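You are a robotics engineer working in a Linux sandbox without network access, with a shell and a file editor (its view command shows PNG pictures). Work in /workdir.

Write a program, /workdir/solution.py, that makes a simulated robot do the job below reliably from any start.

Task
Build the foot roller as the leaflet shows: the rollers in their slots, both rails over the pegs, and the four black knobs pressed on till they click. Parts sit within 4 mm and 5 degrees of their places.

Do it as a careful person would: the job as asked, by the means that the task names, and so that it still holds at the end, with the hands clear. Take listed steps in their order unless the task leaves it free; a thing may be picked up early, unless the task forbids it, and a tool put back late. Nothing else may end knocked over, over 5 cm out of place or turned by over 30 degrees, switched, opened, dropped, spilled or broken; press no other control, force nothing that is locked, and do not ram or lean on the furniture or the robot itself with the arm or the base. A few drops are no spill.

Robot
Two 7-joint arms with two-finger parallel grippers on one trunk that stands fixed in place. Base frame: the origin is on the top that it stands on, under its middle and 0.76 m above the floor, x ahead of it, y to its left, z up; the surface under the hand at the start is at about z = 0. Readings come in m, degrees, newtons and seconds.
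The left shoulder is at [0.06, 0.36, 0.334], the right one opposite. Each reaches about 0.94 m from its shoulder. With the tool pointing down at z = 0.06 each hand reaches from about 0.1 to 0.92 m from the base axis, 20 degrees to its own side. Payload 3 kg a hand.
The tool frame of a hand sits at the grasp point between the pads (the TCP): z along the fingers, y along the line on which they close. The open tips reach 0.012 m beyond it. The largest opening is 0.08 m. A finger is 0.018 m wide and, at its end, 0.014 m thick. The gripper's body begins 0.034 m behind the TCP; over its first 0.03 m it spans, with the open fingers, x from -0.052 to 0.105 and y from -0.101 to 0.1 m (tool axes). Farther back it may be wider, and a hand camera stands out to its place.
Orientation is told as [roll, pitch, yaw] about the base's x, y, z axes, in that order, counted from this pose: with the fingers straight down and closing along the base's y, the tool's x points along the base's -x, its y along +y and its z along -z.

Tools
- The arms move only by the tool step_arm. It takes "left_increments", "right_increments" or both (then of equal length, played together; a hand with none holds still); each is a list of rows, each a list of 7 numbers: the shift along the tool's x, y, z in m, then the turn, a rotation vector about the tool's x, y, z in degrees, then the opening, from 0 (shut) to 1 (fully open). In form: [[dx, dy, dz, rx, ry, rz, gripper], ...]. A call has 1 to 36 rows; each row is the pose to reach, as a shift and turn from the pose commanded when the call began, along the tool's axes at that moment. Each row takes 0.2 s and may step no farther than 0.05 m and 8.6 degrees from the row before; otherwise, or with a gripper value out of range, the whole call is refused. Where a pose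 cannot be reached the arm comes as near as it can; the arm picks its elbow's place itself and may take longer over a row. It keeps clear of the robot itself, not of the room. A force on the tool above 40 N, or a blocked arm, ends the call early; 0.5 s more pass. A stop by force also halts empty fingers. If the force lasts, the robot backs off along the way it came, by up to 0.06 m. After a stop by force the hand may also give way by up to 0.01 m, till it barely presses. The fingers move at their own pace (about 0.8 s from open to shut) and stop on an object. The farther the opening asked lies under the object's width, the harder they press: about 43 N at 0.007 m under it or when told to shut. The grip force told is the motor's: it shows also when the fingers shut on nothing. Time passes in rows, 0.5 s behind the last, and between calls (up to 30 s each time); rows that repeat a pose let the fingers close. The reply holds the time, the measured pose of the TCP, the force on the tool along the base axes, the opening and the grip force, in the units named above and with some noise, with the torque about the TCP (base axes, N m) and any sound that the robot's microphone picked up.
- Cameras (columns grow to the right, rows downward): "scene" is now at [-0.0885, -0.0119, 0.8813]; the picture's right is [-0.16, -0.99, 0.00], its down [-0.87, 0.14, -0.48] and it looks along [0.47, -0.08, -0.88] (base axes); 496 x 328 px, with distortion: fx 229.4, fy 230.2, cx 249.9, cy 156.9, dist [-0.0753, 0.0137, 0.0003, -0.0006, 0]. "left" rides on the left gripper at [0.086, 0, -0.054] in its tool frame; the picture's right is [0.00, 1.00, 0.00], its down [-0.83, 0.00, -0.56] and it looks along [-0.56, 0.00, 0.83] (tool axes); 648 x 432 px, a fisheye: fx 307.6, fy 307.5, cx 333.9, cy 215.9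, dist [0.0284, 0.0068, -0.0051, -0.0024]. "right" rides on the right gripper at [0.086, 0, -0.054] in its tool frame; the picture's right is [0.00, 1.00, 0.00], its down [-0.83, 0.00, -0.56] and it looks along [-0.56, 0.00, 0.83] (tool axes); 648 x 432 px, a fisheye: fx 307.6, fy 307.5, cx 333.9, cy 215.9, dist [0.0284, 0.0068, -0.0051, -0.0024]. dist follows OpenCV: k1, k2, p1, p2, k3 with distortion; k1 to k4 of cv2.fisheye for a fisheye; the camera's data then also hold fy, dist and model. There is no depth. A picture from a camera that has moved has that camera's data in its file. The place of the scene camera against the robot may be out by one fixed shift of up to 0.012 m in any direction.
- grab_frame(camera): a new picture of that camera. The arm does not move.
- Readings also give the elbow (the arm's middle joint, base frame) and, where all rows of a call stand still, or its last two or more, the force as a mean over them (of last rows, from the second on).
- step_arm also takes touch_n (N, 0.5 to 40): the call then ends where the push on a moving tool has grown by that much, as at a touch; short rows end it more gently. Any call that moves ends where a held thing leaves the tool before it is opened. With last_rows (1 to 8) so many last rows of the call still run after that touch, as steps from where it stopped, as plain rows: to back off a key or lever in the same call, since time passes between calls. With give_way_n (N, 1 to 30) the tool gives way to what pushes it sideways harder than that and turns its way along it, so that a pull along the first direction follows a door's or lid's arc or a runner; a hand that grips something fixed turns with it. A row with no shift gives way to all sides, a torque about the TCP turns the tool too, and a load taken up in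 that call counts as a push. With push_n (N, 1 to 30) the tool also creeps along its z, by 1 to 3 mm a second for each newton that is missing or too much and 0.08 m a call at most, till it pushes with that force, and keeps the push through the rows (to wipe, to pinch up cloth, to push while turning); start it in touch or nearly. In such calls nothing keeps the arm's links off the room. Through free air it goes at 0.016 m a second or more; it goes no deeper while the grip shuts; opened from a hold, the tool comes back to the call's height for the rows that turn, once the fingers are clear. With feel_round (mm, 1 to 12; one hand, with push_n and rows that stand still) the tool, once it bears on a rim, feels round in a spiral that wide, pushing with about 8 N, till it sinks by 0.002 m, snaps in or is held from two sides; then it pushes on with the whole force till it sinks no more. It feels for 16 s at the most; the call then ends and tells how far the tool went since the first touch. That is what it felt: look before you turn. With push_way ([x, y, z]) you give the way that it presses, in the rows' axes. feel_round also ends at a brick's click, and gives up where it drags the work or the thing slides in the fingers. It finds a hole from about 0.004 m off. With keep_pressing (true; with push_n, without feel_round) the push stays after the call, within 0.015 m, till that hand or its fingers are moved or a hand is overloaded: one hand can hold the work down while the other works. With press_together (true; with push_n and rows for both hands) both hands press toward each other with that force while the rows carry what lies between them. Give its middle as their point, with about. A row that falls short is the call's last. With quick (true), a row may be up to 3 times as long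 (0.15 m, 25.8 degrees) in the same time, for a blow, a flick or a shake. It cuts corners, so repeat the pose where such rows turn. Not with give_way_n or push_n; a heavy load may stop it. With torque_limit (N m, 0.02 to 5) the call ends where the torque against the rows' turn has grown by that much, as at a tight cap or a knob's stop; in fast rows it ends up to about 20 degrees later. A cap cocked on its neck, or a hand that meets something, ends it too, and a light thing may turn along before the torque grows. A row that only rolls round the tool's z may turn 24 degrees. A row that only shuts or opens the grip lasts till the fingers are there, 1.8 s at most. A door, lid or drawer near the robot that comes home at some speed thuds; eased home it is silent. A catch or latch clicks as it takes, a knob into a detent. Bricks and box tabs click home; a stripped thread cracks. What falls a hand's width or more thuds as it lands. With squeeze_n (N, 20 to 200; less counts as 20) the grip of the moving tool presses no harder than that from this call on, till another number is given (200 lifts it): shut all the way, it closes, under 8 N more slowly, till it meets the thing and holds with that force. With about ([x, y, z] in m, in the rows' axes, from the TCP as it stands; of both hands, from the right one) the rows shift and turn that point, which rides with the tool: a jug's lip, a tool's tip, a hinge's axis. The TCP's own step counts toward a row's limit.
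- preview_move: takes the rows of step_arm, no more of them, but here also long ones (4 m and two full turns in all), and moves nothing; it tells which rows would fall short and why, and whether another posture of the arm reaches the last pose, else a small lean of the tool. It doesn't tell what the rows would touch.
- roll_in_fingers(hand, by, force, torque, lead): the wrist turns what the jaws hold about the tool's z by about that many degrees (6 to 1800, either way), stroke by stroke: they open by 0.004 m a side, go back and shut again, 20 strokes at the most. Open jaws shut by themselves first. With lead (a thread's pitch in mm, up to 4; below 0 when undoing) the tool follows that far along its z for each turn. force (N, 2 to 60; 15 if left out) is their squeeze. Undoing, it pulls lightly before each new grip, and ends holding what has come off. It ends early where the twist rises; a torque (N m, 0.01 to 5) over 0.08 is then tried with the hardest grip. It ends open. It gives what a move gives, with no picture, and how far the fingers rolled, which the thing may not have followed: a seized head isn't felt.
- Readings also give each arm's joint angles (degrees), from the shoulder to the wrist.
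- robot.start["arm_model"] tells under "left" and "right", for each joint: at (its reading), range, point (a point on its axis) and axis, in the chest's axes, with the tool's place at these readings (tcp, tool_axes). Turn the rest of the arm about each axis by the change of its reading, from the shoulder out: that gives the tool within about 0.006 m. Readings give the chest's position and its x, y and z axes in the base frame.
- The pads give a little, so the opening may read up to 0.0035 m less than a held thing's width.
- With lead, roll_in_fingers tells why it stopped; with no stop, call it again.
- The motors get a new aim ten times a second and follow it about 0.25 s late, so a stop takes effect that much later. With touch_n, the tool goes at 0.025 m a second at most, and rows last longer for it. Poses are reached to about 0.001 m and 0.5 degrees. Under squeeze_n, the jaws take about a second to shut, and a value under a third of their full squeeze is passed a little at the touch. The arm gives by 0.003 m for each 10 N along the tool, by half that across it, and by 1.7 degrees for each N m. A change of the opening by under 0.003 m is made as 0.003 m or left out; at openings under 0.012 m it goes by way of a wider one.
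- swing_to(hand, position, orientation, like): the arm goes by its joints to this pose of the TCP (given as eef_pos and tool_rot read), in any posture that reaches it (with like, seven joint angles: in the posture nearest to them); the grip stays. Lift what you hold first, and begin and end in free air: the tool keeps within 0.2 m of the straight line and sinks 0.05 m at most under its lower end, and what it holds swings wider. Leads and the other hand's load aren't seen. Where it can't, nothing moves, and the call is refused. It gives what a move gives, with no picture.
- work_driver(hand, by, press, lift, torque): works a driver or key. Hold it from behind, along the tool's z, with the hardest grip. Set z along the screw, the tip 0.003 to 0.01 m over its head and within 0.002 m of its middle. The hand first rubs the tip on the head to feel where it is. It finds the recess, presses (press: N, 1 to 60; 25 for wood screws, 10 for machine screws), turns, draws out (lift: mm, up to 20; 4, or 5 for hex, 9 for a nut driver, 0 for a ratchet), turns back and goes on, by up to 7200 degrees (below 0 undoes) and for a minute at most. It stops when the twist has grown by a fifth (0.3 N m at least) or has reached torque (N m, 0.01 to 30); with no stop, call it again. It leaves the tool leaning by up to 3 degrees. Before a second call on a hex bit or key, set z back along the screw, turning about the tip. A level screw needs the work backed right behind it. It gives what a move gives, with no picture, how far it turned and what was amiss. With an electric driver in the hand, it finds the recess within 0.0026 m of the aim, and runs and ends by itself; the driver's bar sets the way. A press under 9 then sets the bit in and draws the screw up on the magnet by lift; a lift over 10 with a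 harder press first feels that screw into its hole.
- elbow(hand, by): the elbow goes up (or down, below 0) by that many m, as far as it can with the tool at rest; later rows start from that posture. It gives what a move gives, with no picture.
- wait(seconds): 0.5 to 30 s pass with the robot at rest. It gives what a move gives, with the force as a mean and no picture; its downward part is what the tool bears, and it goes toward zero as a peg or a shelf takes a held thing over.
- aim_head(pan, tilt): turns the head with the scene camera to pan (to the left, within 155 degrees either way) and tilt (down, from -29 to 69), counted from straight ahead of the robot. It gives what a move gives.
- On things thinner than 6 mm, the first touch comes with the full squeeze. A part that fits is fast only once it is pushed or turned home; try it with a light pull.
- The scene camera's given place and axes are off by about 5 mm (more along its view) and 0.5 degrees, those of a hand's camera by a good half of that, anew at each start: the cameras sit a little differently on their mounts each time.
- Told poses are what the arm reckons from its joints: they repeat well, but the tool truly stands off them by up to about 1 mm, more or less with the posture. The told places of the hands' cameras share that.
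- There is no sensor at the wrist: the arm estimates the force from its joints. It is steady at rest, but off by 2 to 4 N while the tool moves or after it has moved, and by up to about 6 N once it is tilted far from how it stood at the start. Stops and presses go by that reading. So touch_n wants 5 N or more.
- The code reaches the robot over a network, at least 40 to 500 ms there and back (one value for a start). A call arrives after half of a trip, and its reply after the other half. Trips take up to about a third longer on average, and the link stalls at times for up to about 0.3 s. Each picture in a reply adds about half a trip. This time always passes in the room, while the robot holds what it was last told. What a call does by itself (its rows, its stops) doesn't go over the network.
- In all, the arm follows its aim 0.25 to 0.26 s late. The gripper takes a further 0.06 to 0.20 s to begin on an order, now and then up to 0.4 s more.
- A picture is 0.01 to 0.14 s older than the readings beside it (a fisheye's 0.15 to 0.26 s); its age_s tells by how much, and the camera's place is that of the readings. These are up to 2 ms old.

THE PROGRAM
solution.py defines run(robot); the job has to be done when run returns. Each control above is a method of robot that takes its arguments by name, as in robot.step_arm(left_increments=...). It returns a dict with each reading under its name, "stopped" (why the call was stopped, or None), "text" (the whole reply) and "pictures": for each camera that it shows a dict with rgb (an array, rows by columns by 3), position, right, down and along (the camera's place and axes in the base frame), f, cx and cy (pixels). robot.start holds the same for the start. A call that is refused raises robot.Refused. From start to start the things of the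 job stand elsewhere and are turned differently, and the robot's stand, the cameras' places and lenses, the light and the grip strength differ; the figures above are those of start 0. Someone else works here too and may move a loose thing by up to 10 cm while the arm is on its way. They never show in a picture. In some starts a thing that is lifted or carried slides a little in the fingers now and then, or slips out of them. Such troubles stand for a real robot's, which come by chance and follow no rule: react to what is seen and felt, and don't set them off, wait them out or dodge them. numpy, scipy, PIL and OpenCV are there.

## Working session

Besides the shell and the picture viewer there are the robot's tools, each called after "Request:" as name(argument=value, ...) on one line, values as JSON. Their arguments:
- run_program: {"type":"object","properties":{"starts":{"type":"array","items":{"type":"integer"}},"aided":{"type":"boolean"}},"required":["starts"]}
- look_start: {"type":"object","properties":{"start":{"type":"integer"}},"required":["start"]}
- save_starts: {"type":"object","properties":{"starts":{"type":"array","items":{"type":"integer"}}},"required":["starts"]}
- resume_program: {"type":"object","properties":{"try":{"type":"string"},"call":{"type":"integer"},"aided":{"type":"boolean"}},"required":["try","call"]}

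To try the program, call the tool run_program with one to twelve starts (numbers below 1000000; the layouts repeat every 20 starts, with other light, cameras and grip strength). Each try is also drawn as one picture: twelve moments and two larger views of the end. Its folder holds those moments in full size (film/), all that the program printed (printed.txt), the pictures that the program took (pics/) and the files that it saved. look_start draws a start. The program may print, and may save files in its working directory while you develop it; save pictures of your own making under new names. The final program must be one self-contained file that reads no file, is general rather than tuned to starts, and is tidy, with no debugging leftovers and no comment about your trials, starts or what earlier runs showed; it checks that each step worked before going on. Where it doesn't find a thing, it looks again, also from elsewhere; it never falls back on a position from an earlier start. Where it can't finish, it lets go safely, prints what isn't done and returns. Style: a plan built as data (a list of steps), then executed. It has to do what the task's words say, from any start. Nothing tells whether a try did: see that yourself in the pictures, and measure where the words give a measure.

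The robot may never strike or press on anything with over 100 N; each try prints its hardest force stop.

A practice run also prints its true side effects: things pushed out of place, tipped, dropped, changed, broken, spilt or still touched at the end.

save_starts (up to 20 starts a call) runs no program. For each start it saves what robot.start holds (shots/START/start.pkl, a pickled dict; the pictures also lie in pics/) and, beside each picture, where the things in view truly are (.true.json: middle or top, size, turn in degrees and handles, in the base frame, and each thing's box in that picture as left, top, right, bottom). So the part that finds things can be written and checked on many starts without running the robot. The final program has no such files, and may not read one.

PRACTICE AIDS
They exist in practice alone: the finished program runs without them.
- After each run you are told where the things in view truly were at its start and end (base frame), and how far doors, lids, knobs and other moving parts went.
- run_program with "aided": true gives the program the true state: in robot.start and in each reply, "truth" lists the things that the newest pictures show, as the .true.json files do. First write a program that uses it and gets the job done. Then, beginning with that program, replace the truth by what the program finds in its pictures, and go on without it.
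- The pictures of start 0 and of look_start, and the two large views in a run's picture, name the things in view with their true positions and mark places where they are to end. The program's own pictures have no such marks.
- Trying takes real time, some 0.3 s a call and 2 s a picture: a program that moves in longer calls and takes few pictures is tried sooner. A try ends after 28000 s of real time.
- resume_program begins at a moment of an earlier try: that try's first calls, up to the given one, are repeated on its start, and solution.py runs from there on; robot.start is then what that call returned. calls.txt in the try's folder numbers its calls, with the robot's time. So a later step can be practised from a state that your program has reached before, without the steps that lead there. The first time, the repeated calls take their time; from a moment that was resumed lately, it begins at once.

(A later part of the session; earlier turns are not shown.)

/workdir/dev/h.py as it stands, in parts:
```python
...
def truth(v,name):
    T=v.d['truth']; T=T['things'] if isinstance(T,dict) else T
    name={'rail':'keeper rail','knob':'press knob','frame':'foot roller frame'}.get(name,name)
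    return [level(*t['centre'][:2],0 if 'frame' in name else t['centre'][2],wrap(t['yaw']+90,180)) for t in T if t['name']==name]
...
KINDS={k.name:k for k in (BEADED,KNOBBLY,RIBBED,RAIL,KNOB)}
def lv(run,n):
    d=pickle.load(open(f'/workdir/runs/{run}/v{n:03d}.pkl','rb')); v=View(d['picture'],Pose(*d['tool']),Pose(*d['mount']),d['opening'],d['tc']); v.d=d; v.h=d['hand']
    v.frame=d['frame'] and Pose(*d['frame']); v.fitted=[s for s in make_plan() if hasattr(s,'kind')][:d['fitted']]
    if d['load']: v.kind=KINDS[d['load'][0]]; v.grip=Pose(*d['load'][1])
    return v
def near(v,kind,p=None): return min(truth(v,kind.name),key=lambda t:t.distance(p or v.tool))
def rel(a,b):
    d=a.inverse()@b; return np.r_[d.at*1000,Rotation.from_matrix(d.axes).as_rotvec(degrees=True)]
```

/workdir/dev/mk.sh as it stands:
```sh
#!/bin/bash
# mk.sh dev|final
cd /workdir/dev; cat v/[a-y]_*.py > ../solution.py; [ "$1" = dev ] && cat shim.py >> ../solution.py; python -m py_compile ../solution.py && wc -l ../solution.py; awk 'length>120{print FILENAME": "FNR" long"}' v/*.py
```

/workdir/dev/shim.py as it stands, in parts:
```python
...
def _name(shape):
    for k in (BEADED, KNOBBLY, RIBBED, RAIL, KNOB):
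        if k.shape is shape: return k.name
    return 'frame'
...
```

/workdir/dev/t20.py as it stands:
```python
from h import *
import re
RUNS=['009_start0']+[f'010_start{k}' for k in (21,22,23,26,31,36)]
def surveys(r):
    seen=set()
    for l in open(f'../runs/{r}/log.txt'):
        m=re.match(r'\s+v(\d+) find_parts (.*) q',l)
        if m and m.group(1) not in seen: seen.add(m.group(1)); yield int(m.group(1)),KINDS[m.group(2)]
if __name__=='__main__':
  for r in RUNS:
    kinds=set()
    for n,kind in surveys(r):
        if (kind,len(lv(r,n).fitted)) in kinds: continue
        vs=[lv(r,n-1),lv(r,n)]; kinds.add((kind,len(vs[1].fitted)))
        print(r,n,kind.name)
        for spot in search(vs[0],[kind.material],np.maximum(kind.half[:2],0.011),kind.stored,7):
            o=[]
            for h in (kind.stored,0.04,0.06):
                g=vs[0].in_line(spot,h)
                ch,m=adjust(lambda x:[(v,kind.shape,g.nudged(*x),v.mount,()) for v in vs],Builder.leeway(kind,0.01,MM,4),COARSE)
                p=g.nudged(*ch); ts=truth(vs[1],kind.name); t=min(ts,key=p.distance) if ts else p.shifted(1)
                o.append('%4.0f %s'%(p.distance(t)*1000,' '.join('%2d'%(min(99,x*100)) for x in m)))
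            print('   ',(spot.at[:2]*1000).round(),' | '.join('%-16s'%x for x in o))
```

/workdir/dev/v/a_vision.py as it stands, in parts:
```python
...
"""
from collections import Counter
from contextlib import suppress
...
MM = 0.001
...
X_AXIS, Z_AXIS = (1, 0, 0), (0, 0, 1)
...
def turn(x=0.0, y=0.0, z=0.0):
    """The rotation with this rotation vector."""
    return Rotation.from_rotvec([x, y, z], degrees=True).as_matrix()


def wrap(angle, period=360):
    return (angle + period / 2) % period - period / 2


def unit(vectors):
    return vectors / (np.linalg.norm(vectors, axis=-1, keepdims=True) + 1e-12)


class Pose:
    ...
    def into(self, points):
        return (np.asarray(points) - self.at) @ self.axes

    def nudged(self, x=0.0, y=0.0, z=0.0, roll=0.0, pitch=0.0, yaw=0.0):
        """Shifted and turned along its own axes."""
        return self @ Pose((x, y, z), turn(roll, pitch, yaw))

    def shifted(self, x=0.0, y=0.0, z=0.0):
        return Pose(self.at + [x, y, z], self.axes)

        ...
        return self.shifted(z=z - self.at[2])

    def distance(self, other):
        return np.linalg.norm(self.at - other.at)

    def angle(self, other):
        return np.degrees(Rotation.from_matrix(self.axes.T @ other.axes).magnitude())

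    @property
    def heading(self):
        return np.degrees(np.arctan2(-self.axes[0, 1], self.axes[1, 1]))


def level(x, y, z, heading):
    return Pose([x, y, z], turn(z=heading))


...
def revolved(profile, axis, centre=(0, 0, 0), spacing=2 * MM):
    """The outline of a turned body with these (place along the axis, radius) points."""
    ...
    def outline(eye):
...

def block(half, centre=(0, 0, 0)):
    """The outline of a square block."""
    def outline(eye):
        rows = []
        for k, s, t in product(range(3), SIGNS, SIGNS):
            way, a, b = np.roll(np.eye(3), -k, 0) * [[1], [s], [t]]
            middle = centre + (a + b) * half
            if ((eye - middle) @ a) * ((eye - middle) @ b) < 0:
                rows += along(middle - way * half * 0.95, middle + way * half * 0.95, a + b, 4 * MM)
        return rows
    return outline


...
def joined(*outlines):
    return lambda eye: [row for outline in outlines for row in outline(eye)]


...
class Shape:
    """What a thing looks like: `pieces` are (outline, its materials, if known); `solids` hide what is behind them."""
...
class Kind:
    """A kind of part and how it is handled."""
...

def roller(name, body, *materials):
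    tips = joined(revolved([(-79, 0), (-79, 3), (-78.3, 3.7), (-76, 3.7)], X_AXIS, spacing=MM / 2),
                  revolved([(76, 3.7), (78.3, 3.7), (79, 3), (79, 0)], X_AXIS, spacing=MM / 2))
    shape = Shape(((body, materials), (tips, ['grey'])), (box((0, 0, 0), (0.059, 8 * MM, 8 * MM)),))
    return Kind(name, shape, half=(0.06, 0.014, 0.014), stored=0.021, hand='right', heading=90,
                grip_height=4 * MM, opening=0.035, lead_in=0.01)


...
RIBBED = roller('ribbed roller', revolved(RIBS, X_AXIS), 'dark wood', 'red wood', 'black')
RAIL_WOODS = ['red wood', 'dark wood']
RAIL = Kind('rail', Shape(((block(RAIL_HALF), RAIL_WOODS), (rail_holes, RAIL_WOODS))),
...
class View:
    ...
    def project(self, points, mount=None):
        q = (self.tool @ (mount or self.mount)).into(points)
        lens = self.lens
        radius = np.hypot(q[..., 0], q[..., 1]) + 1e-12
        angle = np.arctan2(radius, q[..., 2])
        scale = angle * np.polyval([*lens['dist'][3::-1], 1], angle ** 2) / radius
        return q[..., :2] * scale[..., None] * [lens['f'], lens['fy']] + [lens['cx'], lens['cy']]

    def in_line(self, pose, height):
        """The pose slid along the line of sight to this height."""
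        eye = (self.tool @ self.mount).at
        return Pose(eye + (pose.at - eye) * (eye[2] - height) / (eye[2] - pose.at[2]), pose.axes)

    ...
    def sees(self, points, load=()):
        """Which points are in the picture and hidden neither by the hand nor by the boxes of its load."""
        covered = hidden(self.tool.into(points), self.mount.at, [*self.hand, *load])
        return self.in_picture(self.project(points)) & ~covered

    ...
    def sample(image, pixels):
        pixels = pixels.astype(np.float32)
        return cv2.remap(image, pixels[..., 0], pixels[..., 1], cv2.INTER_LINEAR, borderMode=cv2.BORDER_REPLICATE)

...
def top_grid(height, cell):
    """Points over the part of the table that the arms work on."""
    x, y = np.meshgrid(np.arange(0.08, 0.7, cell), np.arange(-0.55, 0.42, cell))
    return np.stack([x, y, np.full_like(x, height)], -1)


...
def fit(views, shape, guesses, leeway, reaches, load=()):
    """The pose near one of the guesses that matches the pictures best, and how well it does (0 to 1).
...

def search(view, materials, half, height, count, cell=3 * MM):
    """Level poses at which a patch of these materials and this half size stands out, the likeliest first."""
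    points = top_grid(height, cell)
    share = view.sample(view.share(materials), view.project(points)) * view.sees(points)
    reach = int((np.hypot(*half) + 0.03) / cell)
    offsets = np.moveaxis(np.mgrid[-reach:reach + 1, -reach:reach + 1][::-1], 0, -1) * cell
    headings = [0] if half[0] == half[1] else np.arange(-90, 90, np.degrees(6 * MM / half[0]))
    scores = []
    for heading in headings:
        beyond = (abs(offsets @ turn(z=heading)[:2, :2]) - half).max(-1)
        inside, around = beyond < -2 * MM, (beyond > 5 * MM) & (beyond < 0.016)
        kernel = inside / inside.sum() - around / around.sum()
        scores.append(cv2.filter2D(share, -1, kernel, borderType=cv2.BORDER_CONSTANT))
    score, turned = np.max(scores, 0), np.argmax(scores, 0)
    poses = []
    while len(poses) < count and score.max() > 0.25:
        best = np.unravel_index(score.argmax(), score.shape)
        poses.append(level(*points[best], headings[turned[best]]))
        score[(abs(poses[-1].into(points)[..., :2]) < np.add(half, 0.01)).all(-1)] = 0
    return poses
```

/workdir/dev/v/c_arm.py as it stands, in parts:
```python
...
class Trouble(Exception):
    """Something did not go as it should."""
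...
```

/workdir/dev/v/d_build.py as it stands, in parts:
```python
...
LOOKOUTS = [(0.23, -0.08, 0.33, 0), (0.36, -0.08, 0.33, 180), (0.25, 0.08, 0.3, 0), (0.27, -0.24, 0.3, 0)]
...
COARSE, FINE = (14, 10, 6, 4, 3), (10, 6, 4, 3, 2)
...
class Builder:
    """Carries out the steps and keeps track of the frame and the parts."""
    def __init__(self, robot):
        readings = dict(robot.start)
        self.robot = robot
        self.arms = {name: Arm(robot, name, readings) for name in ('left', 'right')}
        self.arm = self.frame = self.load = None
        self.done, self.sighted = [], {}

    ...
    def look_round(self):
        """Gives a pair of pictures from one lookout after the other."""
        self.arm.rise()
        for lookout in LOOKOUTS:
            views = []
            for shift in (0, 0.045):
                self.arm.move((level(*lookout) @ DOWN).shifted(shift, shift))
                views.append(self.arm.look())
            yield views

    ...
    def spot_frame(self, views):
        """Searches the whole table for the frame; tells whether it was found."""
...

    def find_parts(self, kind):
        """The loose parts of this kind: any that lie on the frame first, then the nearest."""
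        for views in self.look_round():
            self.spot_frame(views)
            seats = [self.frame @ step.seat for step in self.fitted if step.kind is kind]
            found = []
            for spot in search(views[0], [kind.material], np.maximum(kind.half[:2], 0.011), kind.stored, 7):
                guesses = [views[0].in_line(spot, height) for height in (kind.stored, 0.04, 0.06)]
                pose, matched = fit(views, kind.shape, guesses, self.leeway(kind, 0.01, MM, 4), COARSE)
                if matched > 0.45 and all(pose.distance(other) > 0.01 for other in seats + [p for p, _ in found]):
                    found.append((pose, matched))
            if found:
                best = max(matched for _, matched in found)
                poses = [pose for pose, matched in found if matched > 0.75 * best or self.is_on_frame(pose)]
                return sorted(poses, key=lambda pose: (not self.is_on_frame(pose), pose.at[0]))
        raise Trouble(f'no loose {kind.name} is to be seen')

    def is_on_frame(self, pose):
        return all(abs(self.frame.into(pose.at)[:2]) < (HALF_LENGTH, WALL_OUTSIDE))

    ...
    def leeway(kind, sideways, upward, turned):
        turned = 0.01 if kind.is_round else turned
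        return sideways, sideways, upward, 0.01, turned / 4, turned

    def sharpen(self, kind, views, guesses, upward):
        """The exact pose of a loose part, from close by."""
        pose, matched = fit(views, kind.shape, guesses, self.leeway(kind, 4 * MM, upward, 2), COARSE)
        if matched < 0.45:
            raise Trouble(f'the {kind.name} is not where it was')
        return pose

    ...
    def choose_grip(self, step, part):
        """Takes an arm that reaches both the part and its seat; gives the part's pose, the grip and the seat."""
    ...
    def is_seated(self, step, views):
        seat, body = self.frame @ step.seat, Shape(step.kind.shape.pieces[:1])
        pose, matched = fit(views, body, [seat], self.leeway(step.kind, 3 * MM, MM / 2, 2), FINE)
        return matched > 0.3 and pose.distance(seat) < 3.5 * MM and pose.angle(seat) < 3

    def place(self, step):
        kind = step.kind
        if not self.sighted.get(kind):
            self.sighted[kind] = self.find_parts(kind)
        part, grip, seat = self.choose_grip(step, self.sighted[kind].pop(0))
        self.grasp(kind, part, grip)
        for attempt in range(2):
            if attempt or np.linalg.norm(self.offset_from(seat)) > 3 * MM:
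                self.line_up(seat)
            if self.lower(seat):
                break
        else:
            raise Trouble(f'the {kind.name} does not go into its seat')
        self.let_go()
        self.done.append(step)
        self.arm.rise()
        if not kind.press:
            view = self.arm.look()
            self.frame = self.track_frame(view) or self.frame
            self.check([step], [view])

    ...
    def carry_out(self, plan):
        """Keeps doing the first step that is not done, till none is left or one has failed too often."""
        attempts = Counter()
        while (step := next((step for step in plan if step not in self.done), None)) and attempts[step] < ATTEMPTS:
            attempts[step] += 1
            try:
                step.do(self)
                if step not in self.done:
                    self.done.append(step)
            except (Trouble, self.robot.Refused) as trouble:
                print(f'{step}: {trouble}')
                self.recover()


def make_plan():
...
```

View /workdir/pics/m.png

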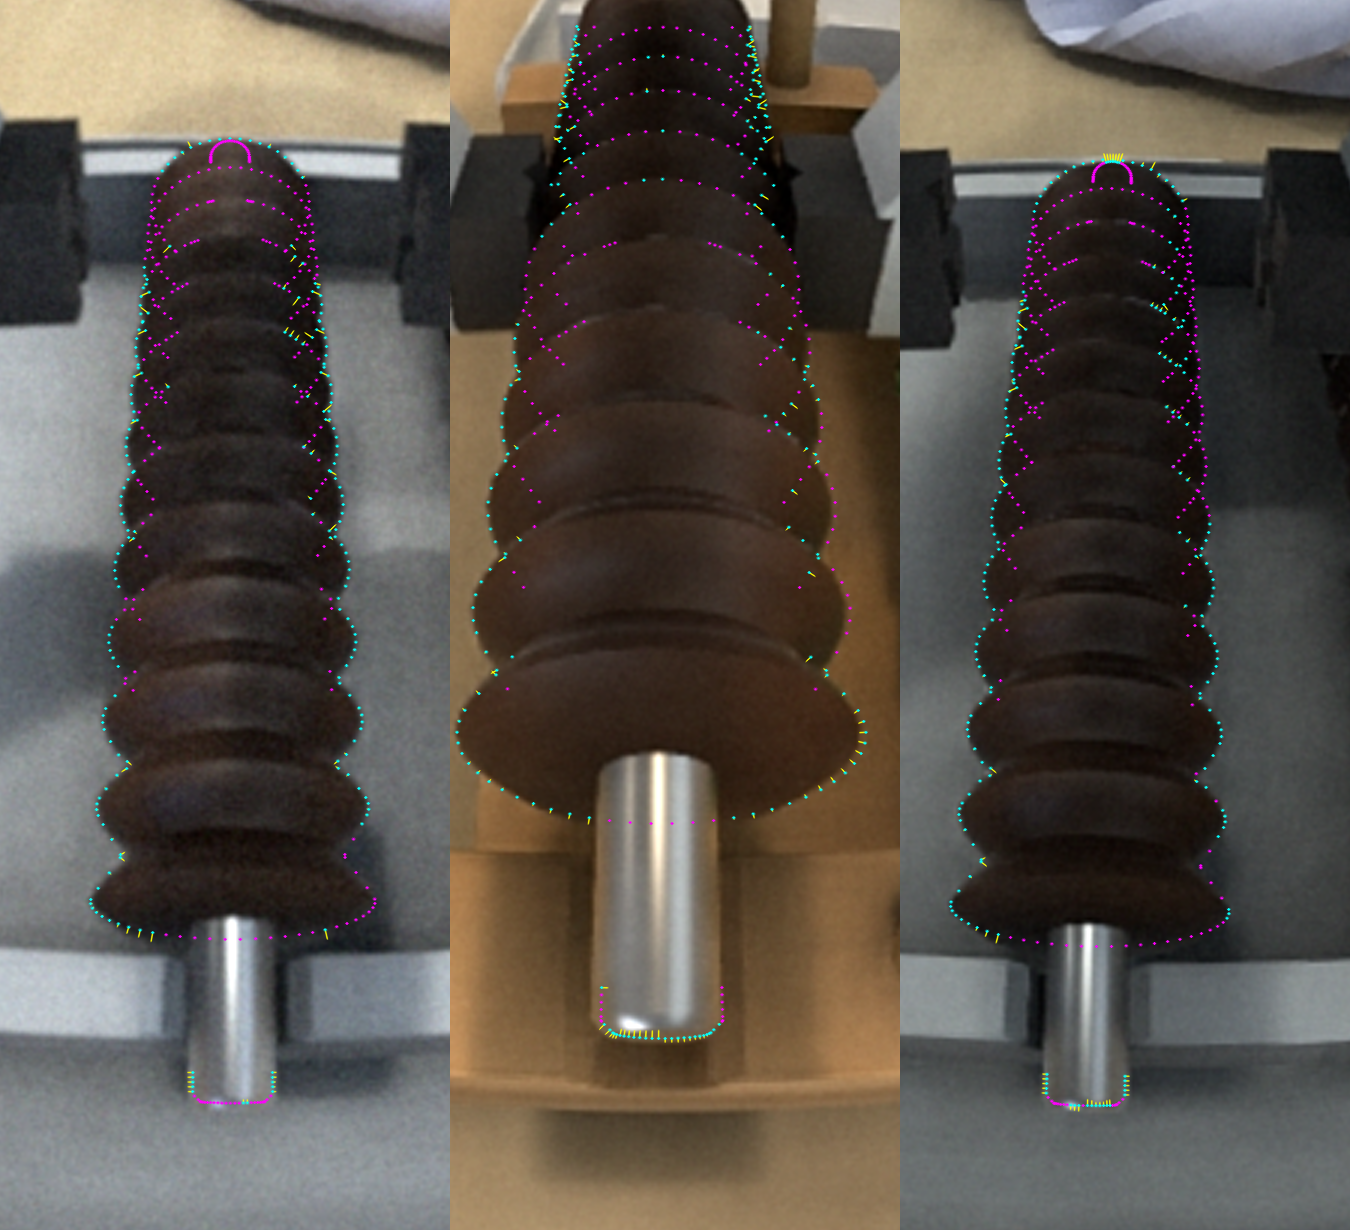

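```bash
cd /workdir/dev; cp v/a_vision.py a_old.py; python - <<'E'
s=open('v/a_vision.py').read()
old=s[s.index("def roller(name, body, *materials):"):s.index("RAIL_WOODS = ")]
new='''def roller(name, profile, *materials):
    tips = joined(revolved([(-79, 0), (-79, 3), (-78.3, 3.7), (-76, 3.7)], X_AXIS, spacing=MM / 2),
                  revolved([(76, 3.7), (78.3, 3.7), (79, 3), (79, 0)], X_AXIS, spacing=MM / 2))
    body = revolved([(-60, 0), *profile, (60, 0)], X_AXIS, spacing=1.5 * MM)
    shape = Shape(((clear_of(profile, body), materials), (clear_of(profile, tips), ['grey'])))
    return Kind(name, shape, half=(0.06, 0.014, 0.014), stored=0.021, hand='right', heading=90,
                grip_height=4 * MM, opening=0.035, lead_in=0.01)


BEADED = roller('beaded roller', [(x, np.sqrt(14 ** 2 - wrap(x, 24) ** 2)) for x in range(-60, 61, 3)], 'red')
KNOBBLY = roller('knobbly roller', [(-60, 11.5), (-54, 13), (54, 13), (60, 11.5)], 'green')
RIBBED = roller('ribbed roller', [(x, 11 if x % 10 else 14) for x in range(-60, 61, 5)],
                'dark wood', 'red wood', 'black')
'''
s=s.replace(old,new)
s=s.replace('''def block(half, centre''','''def clear_of(profile, outline):
    """What is left of an outline where a body with this profile, turned about x, is neither before nor behind it."""
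    places, radii = np.transpose(profile) * MM

    def remainder(eye):
        rows = np.reshape(outline(eye), (-1, 3, 3))
        sight = unit(eye - rows[:, 0])
        across = unit(np.cross(sight, rows[:, 1]))
        beside = rows[:, 0] + 0.7 * MM * across * np.sign((across * rows[:, 2]).sum(-1, keepdims=True))
        x, y, z = (beside + sight * np.arange(-0.05, 0.05, MM)[:, None, None]).T
        return rows[(np.hypot(y, z) >= np.interp(x, places, radii, 0, 0)).all(1)]
    return remainder


def block(half, centre''')
open('v/a_vision.py','w').write(s)
E
cat > t22.py <<'E'
from h import *
import re,collections
RUNS=['009_start0']+[f'010_start{k}' for k in (21,22,23,26,31,36)]
O={}; exec(open('a_old.py').read(),O)
R=collections.defaultdict(list)
for r in RUNS:
    prev=None
    for l in open(f'../runs/{r}/log.txt'):
        m=re.match(r'\s+v(\d+) (sharpen|measure_grip) (.* roller) q',l)
        if not m: prev=None if 'STEP' in l else prev; continue
        n,who,kind=int(m.group(1)),m.group(2),KINDS[m.group(3)]
        v=lv(r,n); T=near(v,kind,v.tool)
        if np.linalg.norm((T.at-v.tool.at)[:2])>.008: continue
        if who=='sharpen': who+='far' if v.tool.at[2]>.1 else 'near'; lee=(4*MM,4*MM,MM,.01,.5,2); re_=COARSE
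        else: G=v.tool@v.grip; T=G.nudged(*(rel(G,T)[:3]*[MM,0,MM])); lee=(3*MM,.3*MM,MM,.01,1,.3); re_=(16,10,6,4,3)
        for i,S in enumerate((O[kind.name.split()[0].upper()].shape,kind.shape)):
            res=[fit([v],S,[T.nudged(d*MM)],lee,re_) for d in (0,-5,5,-10,10)]; e=[rel(T,p)[0] for p,q in res]; q=[q for p,q in res]
            wrong=[b for a,b in zip(e,q) if abs(a-e[0])>1.5]
            R[who,kind.name,i].append((e[0],q[0],q[0]-max(wrong,default=0),sum(abs(a-e[0])<1.5 for a in e[1:3]),rel(T,res[0][0])[2]))
for key,r in sorted(R.items()):
    r=np.array(r); print(key,len(r),'err mean %.1f max %.1f  q min %.2f mean %.2f  margin min %.2f mean %.2f  capture %.1f dz %.1f'%(r[:,0].mean(),abs(r[:,0]).max(),r[:,1].min(),r[:,1].mean(),r[:,2].min(),r[:,2].mean(),r[:,3].mean(),r[:,4].mean()))
E
OMP_NUM_THREADS=1 timeout 570 python t22.py
```

```text
('measure_grip', 'beaded roller', 0) 28 err mean 0.6 max 1.5  q min 0.52 mean 0.67  margin min 0.25 mean 0.38  capture 2.0 dz 0.0
('measure_grip', 'beaded roller', 1) 28 err mean 0.6 max 1.5  q min 0.61 mean 0.77  margin min 0.25 mean 0.42  capture 2.0 dz 0.1
('measure_grip', 'knobbly roller', 0) 24 err mean 0.7 max 1.8  q min 0.47 mean 0.63  margin min 0.01 mean 0.20  capture 1.6 dz -0.5
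('measure_grip', 'knobbly roller', 1) 24 err mean 0.7 max 1.7  q min 0.47 mean 0.65  margin min 0.05 mean 0.23  capture 1.7 dz -0.5
('measure_grip', 'ribbed roller', 0) 20 err mean 0.5 max 1.6  q min 0.37 mean 0.58  margin min 0.08 mean 0.23  capture 0.6 dz 0.4
('measure_grip', 'ribbed roller', 1) 20 err mean 0.6 max 1.6  q min 0.53 mean 0.72  margin min 0.07 mean 0.23  capture 0.8 dz 0.3
('sharpenfar', 'beaded roller', 0) 11 err mean 0.0 max 1.6  q min 0.67 mean 0.74  margin min 0.44 mean 0.65  capture 2.0 dz -0.3
('sharpenfar', 'beaded roller', 1) 11 err mean -0.0 max 1.4  q min 0.70 mean 0.77  margin min 0.70 mean 0.77  capture 2.0 dz -0.3
('sharpenfar', 'knobbly roller', 0) 12 err mean -0.0 max 1.8  q min 0.51 mean 0.71  margin min 0.36 mean 0.69  capture 2.0 dz -0.1
('sharpenfar', 'knobbly roller', 1) 12 err mean -0.0 max 1.7  q min 0.52 mean 0.71  margin min 0.35 mean 0.69  capture 2.0 dz -0.1
('sharpenfar', 'ribbed roller', 0) 11 err mean 0.2 max 1.0  q min 0.53 mean 0.65  margin min 0.14 mean 0.25  capture 2.0 dz -1.1
('sharpenfar', 'ribbed roller', 1) 11 err mean 0.2 max 1.1  q min 0.56 mean 0.69  margin min 0.14 mean 0.27  capture 2.0 dz -1.2
('sharpennear', 'beaded roller', 0) 12 err mean 0.1 max 1.6  q min 0.60 mean 0.70  margin min 0.26 mean 0.57  capture 2.0 dz 0.4
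('sharpennear', 'beaded roller', 1) 12 err mean 0.2 max 1.9  q min 0.68 mean 0.76  margin min 0.16 mean 0.63  capture 2.0 dz 0.0
('sharpennear', 'knobbly roller', 0) 10 err mean 0.1 max 1.1  q min 0.42 mean 0.57  margin min -0.06 mean 0.09  capture 1.9 dz 0.1
('sharpennear', 'knobbly roller', 1) 10 err mean 0.1 max 1.1  q min 0.43 mean 0.57  margin min -0.05 mean 0.10  capture 1.9 dz -0.1
('sharpennear', 'ribbed roller', 0) 11 err mean 0.1 max 1.1  q min 0.28 mean 0.34  margin min 0.02 mean 0.08  capture 1.7 dz -0.1
('sharpennear', 'ribbed roller', 1) 11 err mean 0.2 max 1.1  q min 0.45 mean 0.53  margin min -0.03 mean 0.09  capture 1.5 dz -0.2
```

```bash
cd /workdir/dev; python - <<'E'
s=open('v/a_vision.py').read()
old=s[s.index("def search(view"):]
new='''def search(view, materials, half, height, count, cell=3 * MM):
    """Level poses at which a patch of these materials and this half size stands out, the likeliest first."""
    points = top_grid(height, cell)
    share = view.sample(view.share(materials), view.project(points)) * view.sees(points)
    reach = int((np.hypot(*half) + 0.03) / cell)
    offsets = np.moveaxis(np.mgrid[-reach:reach + 1, -reach:reach + 1][::-1], 0, -1) * cell
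    headings = [0] if half[0] == half[1] else np.arange(-90, 90, np.degrees(6 * MM / half[0]))
    kernels, poses = [], []
    for heading in headings:
        beyond = (abs(offsets @ turn(z=heading)[:2, :2]) - half).max(-1)
        inside, around = beyond < -2 * MM, (beyond > 5 * MM) & (beyond < 0.016)
        kernels.append(inside / inside.sum() - around / around.sum())
    for _ in range(count):
        scores = np.array([cv2.filter2D(share, -1, kernel, borderType=cv2.BORDER_CONSTANT) for kernel in kernels])
        if scores.max() < 0.25:
            break
        turned, row, column = np.unravel_index(scores.argmax(), scores.shape)
        poses.append(level(*points[row, column], headings[turned]))
        share[(abs(poses[-1].into(points)[..., :2]) < np.add(half, 6 * MM)).all(-1)] = 0
    return poses
'''
s=s.replace(old,new)
s=s.replace('''    @property
    def is_round(self):''','''    @property
    def body(self):
        return Shape(self.shape.pieces[:1])

    @property
    def is_round(self):''')
open('v/a_vision.py','w').write(s)
E
cat > t23.py <<'E'
from h import *
from t20 import RUNS,surveys
import collections
R=collections.defaultdict(list)
for r in RUNS:
    kinds=set()
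    for n,kind in surveys(r):
        if (kind,len(lv(r,n).fitted)) in kinds: continue
        vs=[lv(r,n-1),lv(r,n)]; kinds.add((kind,len(vs[1].fitted)))
        o=[]; t0=time.time()
        for spot in search(vs[0],[kind.material],np.maximum(kind.half[:2],0.011),kind.stored,7):
            p,q=fit(vs,kind.body,[spot],Builder.leeway(kind,0.01,0.01,4),COARSE)
            ts=truth(vs[1],kind.name); t=min(ts,key=p.distance) if ts else p.shifted(1)
            if p.distance(t)<.04: o.append('OK%2d %s'%(q*100,((p.at-t.at)*1000).round().astype(int)))
            else: o.append('no%2d%s'%(q*100,(p.at*1000).round().astype(int) if q>.45 else ''))
        print(r[-2:],n,kind.name[:7],'|'.join(o).replace('  ',' '),'%.1fs'%(time.time()-t0))
E
OMP_NUM_THREADS=1 timeout 570 python t23.py
```

```text
t0 12 beaded  OK94 [-1 0 3]|OK93 [-1 1 1]|no26|no36 1.4s
t0 24 knobbly OK96 [0 2 0]|OK82 [-11 -3 14]|no25 0.7s
t0 36 ribbed  OK92 [ 0 2 -1]|OK94 [-1 2 0] 0.7s
t0 48 rail OK100 [0 1 1]|OK98 [0 1 1] 0.8s
t0 84 knob OK100 [ 2 -1 -2]|OK100 [ 0 -2 -3]|OK100 [ 1 -1 -2]|OK100 [ 1 -1 -3]|no26 0.4s
21 12 beaded  OK94 [ 1 3 -3]|OK96 [ 2 3 -2]|no33 1.0s
21 24 knobbly OK96 [-1 0 3]|OK85 [-9 -5 10]|no16|no17 0.9s
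21 36 ribbed  OK86 [ 0 3 -2]|OK82 [ 0 3 -2] 0.8s
21 50 rail OK99 [ 1 0 -1]|OK98 [1 1 0] 0.9s
21 62 knob OK100 [ 0 -1 1]|OK100 [ 1 -1 -1]|OK100 [0 0 0]|OK100 [ 0 -1 0]|no42|no65[499 403  6]|no45[641 424 10] 0.5s
22 12 beaded  OK93 [ 1 2 -2]|OK96 [ 2 2 -1]|no33|no36 1.2s
22 24 knobbly OK92 [ 0 2 -1]|OK85 [-8 -3 11]|no25|no27|no26 1.0s
22 36 ribbed  OK79 [0 1 0]|OK87 [1 1 0] 0.8s
22 50 rail OK99 [1 0 1]|OK99 [1 0 0] 0.9s
23 12 beaded  OK96 [0 1 0]|OK97 [0 1 1]|no25|no27|no47[ 611 -265  37] 1.5s
23 20 beaded  OK97 [-1 2 1]|OK95 [0 0 1]|no26 1.0s
23 27 knobbly OK96 [-1 -1 7]|OK89 [-14 -11 20]|no22 0.7s
23 40 knobbly OK94 [-1 -1 4]|OK95 [-11 -6 14]|no23 0.7s
26 12 beaded  OK90 [ 1 3 -3]|OK92 [ 0 2 -3]|no25|no34 1.3s
26 24 knobbly OK92 [-1 0 2]|OK65 [-8 -4 10]|no25 0.7s
26 36 ribbed  OK92 [ 1 3 -2]|OK94 [ 0 2 -1] 0.7s
26 62 rail OK99 [-1 0 -2]|OK98 [0 0 0] 0.9s
26 74 knob OK100 [0 0 0]|OK100 [0 0 0]|OK100 [0 0 1]|OK100 [-1 0 0]|no31|no28|no42 0.5s
31 12 beaded  OK95 [ 0 1 -1]|OK95 [0 1 0]|no33 1.0s
31 24 knobbly OK92 [0 2 1]|OK90 [-11 -4 14] 0.6s
31 33 knobbly OK91 [-1 1 4]|OK86 [-10 -3 12] 0.6s
31 40 ribbed  OK72 [ 1 1 -2]|OK64 [ 1 2 -2] 0.7s
31 58 rail OK99 [ 0 -2 -3]|OK99 [ 1 -3 -4] 0.9s
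31 75 rail OK99 [ 1 -2 0]|OK83 [ 4 -4 -5] 0.9s
36 17 beaded  OK96 [ 1 2 -5]|OK92 [ 3 2 -4]|no26 1.0s
36 24 beaded  OK92 [ 2 1 -3]|OK93 [ 2 -1 -3]|no36 1.0s
36 33 knobbly OK92 [ 0 -1 -3]|OK90 [-7 -5 10] 0.6s
36 42 knobbly OK89 [0 0 2]|OK94 [-7 -4 9] 0.6s
```

```bash
cd /workdir/dev; python - <<'E'
s=open('v/d_build.py').read()
old=s[s.index("    def find_parts(self, kind):"):s.index("    def is_on_frame(self, pose):")]
new='''    def spot_parts(self, kind, views):
        """The loose parts of this kind in these pictures."""
        seats = [self.frame @ step.seat for step in self.fitted if step.kind is kind]
        found = []
        for spot in search(views[0], [kind.material], np.maximum(kind.half[:2], 0.011), kind.stored, 7):
            pose, matched = fit(views, kind.body, [spot], self.leeway(kind, 0.01, 0.01, 4), COARSE)
            if matched > 0.55 and all(views[0].in_line(pose, seat.at[2]).distance(seat) > 0.01 for seat in seats):
                height = pose.at[2] if self.is_on_frame(pose) else min(pose.at[2], kind.stored)
                found.append((views[0].in_line(pose, height), matched))
        return [pose for pose, matched in found if matched > 0.7 * max(matched for _, matched in found)]

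    def find_parts(self, kind):
        """The loose parts of this kind: those tried least first, then any on the frame, then the nearest."""
        for views in self.look_round():
            if self.spot_frame(views) and (parts := self.spot_parts(kind, views)):
                return sorted(parts, key=lambda part: (sum(part.distance(other) < 0.02 for other in self.tried),
                                                       not self.is_on_frame(part), part.at[0]))
        raise Trouble(f'no loose {kind.name} is to be seen')

'''
s=s.replace(old,new)
s=s.replace("from collections import Counter","from collections import Counter, deque")
s=s.replace("self.done, self.sighted = [], {}","self.done, self.tried, self.sighted = [], [], {}\n        self.lookouts = deque(LOOKOUTS)")
s=s.replace("for lookout in LOOKOUTS:","for lookout in self.lookouts:")
s=s.replace("""        part, grip, seat = self.choose_grip(step, self.sighted[kind].pop(0))
""","""        self.tried.append(self.sighted[kind].pop(0))
        part, grip, seat = self.choose_grip(step, self.tried[-1])
""")
s=s.replace("""        seat, body = self.frame @ step.seat, Shape(step.kind.shape.pieces[:1])
        pose, matched = fit(views, body, [seat]""","""        seat = self.frame @ step.seat
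        pose, matched = fit(views, step.kind.body, [seat]""")
s=s.replace("""            attempts[step] += 1
""","""            self.lookouts = deque(LOOKOUTS)
            self.lookouts.rotate(-max(0, attempts[step] - 1))
            attempts[step] += 1
""")
s=s.replace("if matched < 0.45:\n            raise Trouble(f'the {kind.name} is not where","if matched < 0.42:\n            raise Trouble(f'the {kind.name} is not where")
open('v/d_build.py','w').write(s)
s=open('v/a_vision.py').read()
s=s.replace("from collections import Counter","from collections import Counter, deque")
open('v/a_vision.py','w').write(s)
s=open('shim.py').read()
s=s.replace("        if k.shape is shape: return k.name","        if k.shape.pieces[0] is shape.pieces[0]: return k.name")
open('shim.py','w').write(s)
E
./mk.sh dev; cat > t24.py <<'E'
from h import *
from t20 import RUNS,surveys
class FB(Builder):
    def __init__(s,vs): s.vs=vs; s.done=vs[0].fitted; s.frame=vs[0].frame; s.load=None; s.tried=[]
    def look_round(s): yield s.vs
for r in RUNS[3:]:
    for n,kind in surveys(r):
        vs=[lv(r,n-1),lv(r,n)]; b=FB(vs)
        try: print(r[-2:],n,kind.name,[((p.at-near(vs[1],kind,p).at)*1000).round().astype(int).tolist() for p in b.find_parts(kind)],''.join(str(int(b.is_seated(s,vs))) for s in make_plan() if hasattr(s,'kind')),len(b.done))
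        except Trouble as e: print(r,n,e)
E
OMP_NUM_THREADS=1 timeout 570 python t24.py
```

```text
1028 ../solution.py
23 12 beaded roller [[0, 1, 0], [0, 2, 0]] 000000000000 0
23 20 beaded roller [[0, 3, 0]] 100000000000 1
23 27 knobbly roller [[0, 4, 0], [3, 6, 0]] 110000000000 2
23 31 knobbly roller [[0, 4, 0], [2, 6, 0]] 110000000000 2
23 40 knobbly roller [[0, 6, 0]] 111000000000 3
23 44 knobbly roller [[1, 5, 0]] 111000000000 3
23 48 knobbly roller [[3, 7, 0]] 111000000000 3
26 12 beaded roller [[0, 2, -3], [1, 3, -3]] 000000000000 0
26 24 knobbly roller [[-1, 1, 0], [-1, 3, 0]] 110000000000 2
26 36 ribbed roller [[0, 2, -1], [1, 3, -2]] 111100000000 4
26 40 ribbed roller [[1, 4, -5], [1, 4, -5]] 111100000000 4
26 44 ribbed roller [[1, 3, -3], [1, 3, -4]] 111100000000 4
26 48 ribbed roller [[1, 3, -3], [1, 3, -4]] 111100000000 4
26 62 rail [[0, 0, 0], [-1, 0, -2]] 111111000000 6
26 74 knob [[0, 0, 0], [0, 0, 0], [-1, 0, 0], [1, -1, 0]] 111111110000 8
31 12 beaded roller [[0, 1, -1], [0, 1, 0]] 000000000000 0
31 24 knobbly roller [[0, 2, 0], [2, 4, 0]] 110000000000 2
31 33 knobbly roller [[1, 5, 0]] 111000000000 3
31 40 ribbed roller [[1, 1, -2], [1, 2, -2]] 111100000000 4
31 44 ribbed roller [[0, 1, 0], [-1, 1, 0]] 111100000000 4
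31 58 rail [[0, -2, -3], [1, -3, -4]] 111111000000 6
31 75 rail [[1, -2, 0]] 111111100000 7
31 87 rail [[1, -2, -1]] 111111100000 7
31 99 rail [[1, -1, -1]] 111111100000 7
36 17 beaded roller [[1, 2, -5], [3, 2, -4]] 000000000000 0
36 24 beaded roller [[2, 1, -3]] 100000000000 1
36 26 beaded roller [[1, 2, -3]] 100000000000 1
36 33 knobbly roller [[0, -1, -3], [1, 0, 0]] 110000000000 2
36 42 knobbly roller [[0, 2, 0]] 111000000000 3
36 46 knobbly roller [[1, 0, 0]] 111000000000 3
36 49 knobbly roller [[1, 1, 0]] 111000000000 3
```

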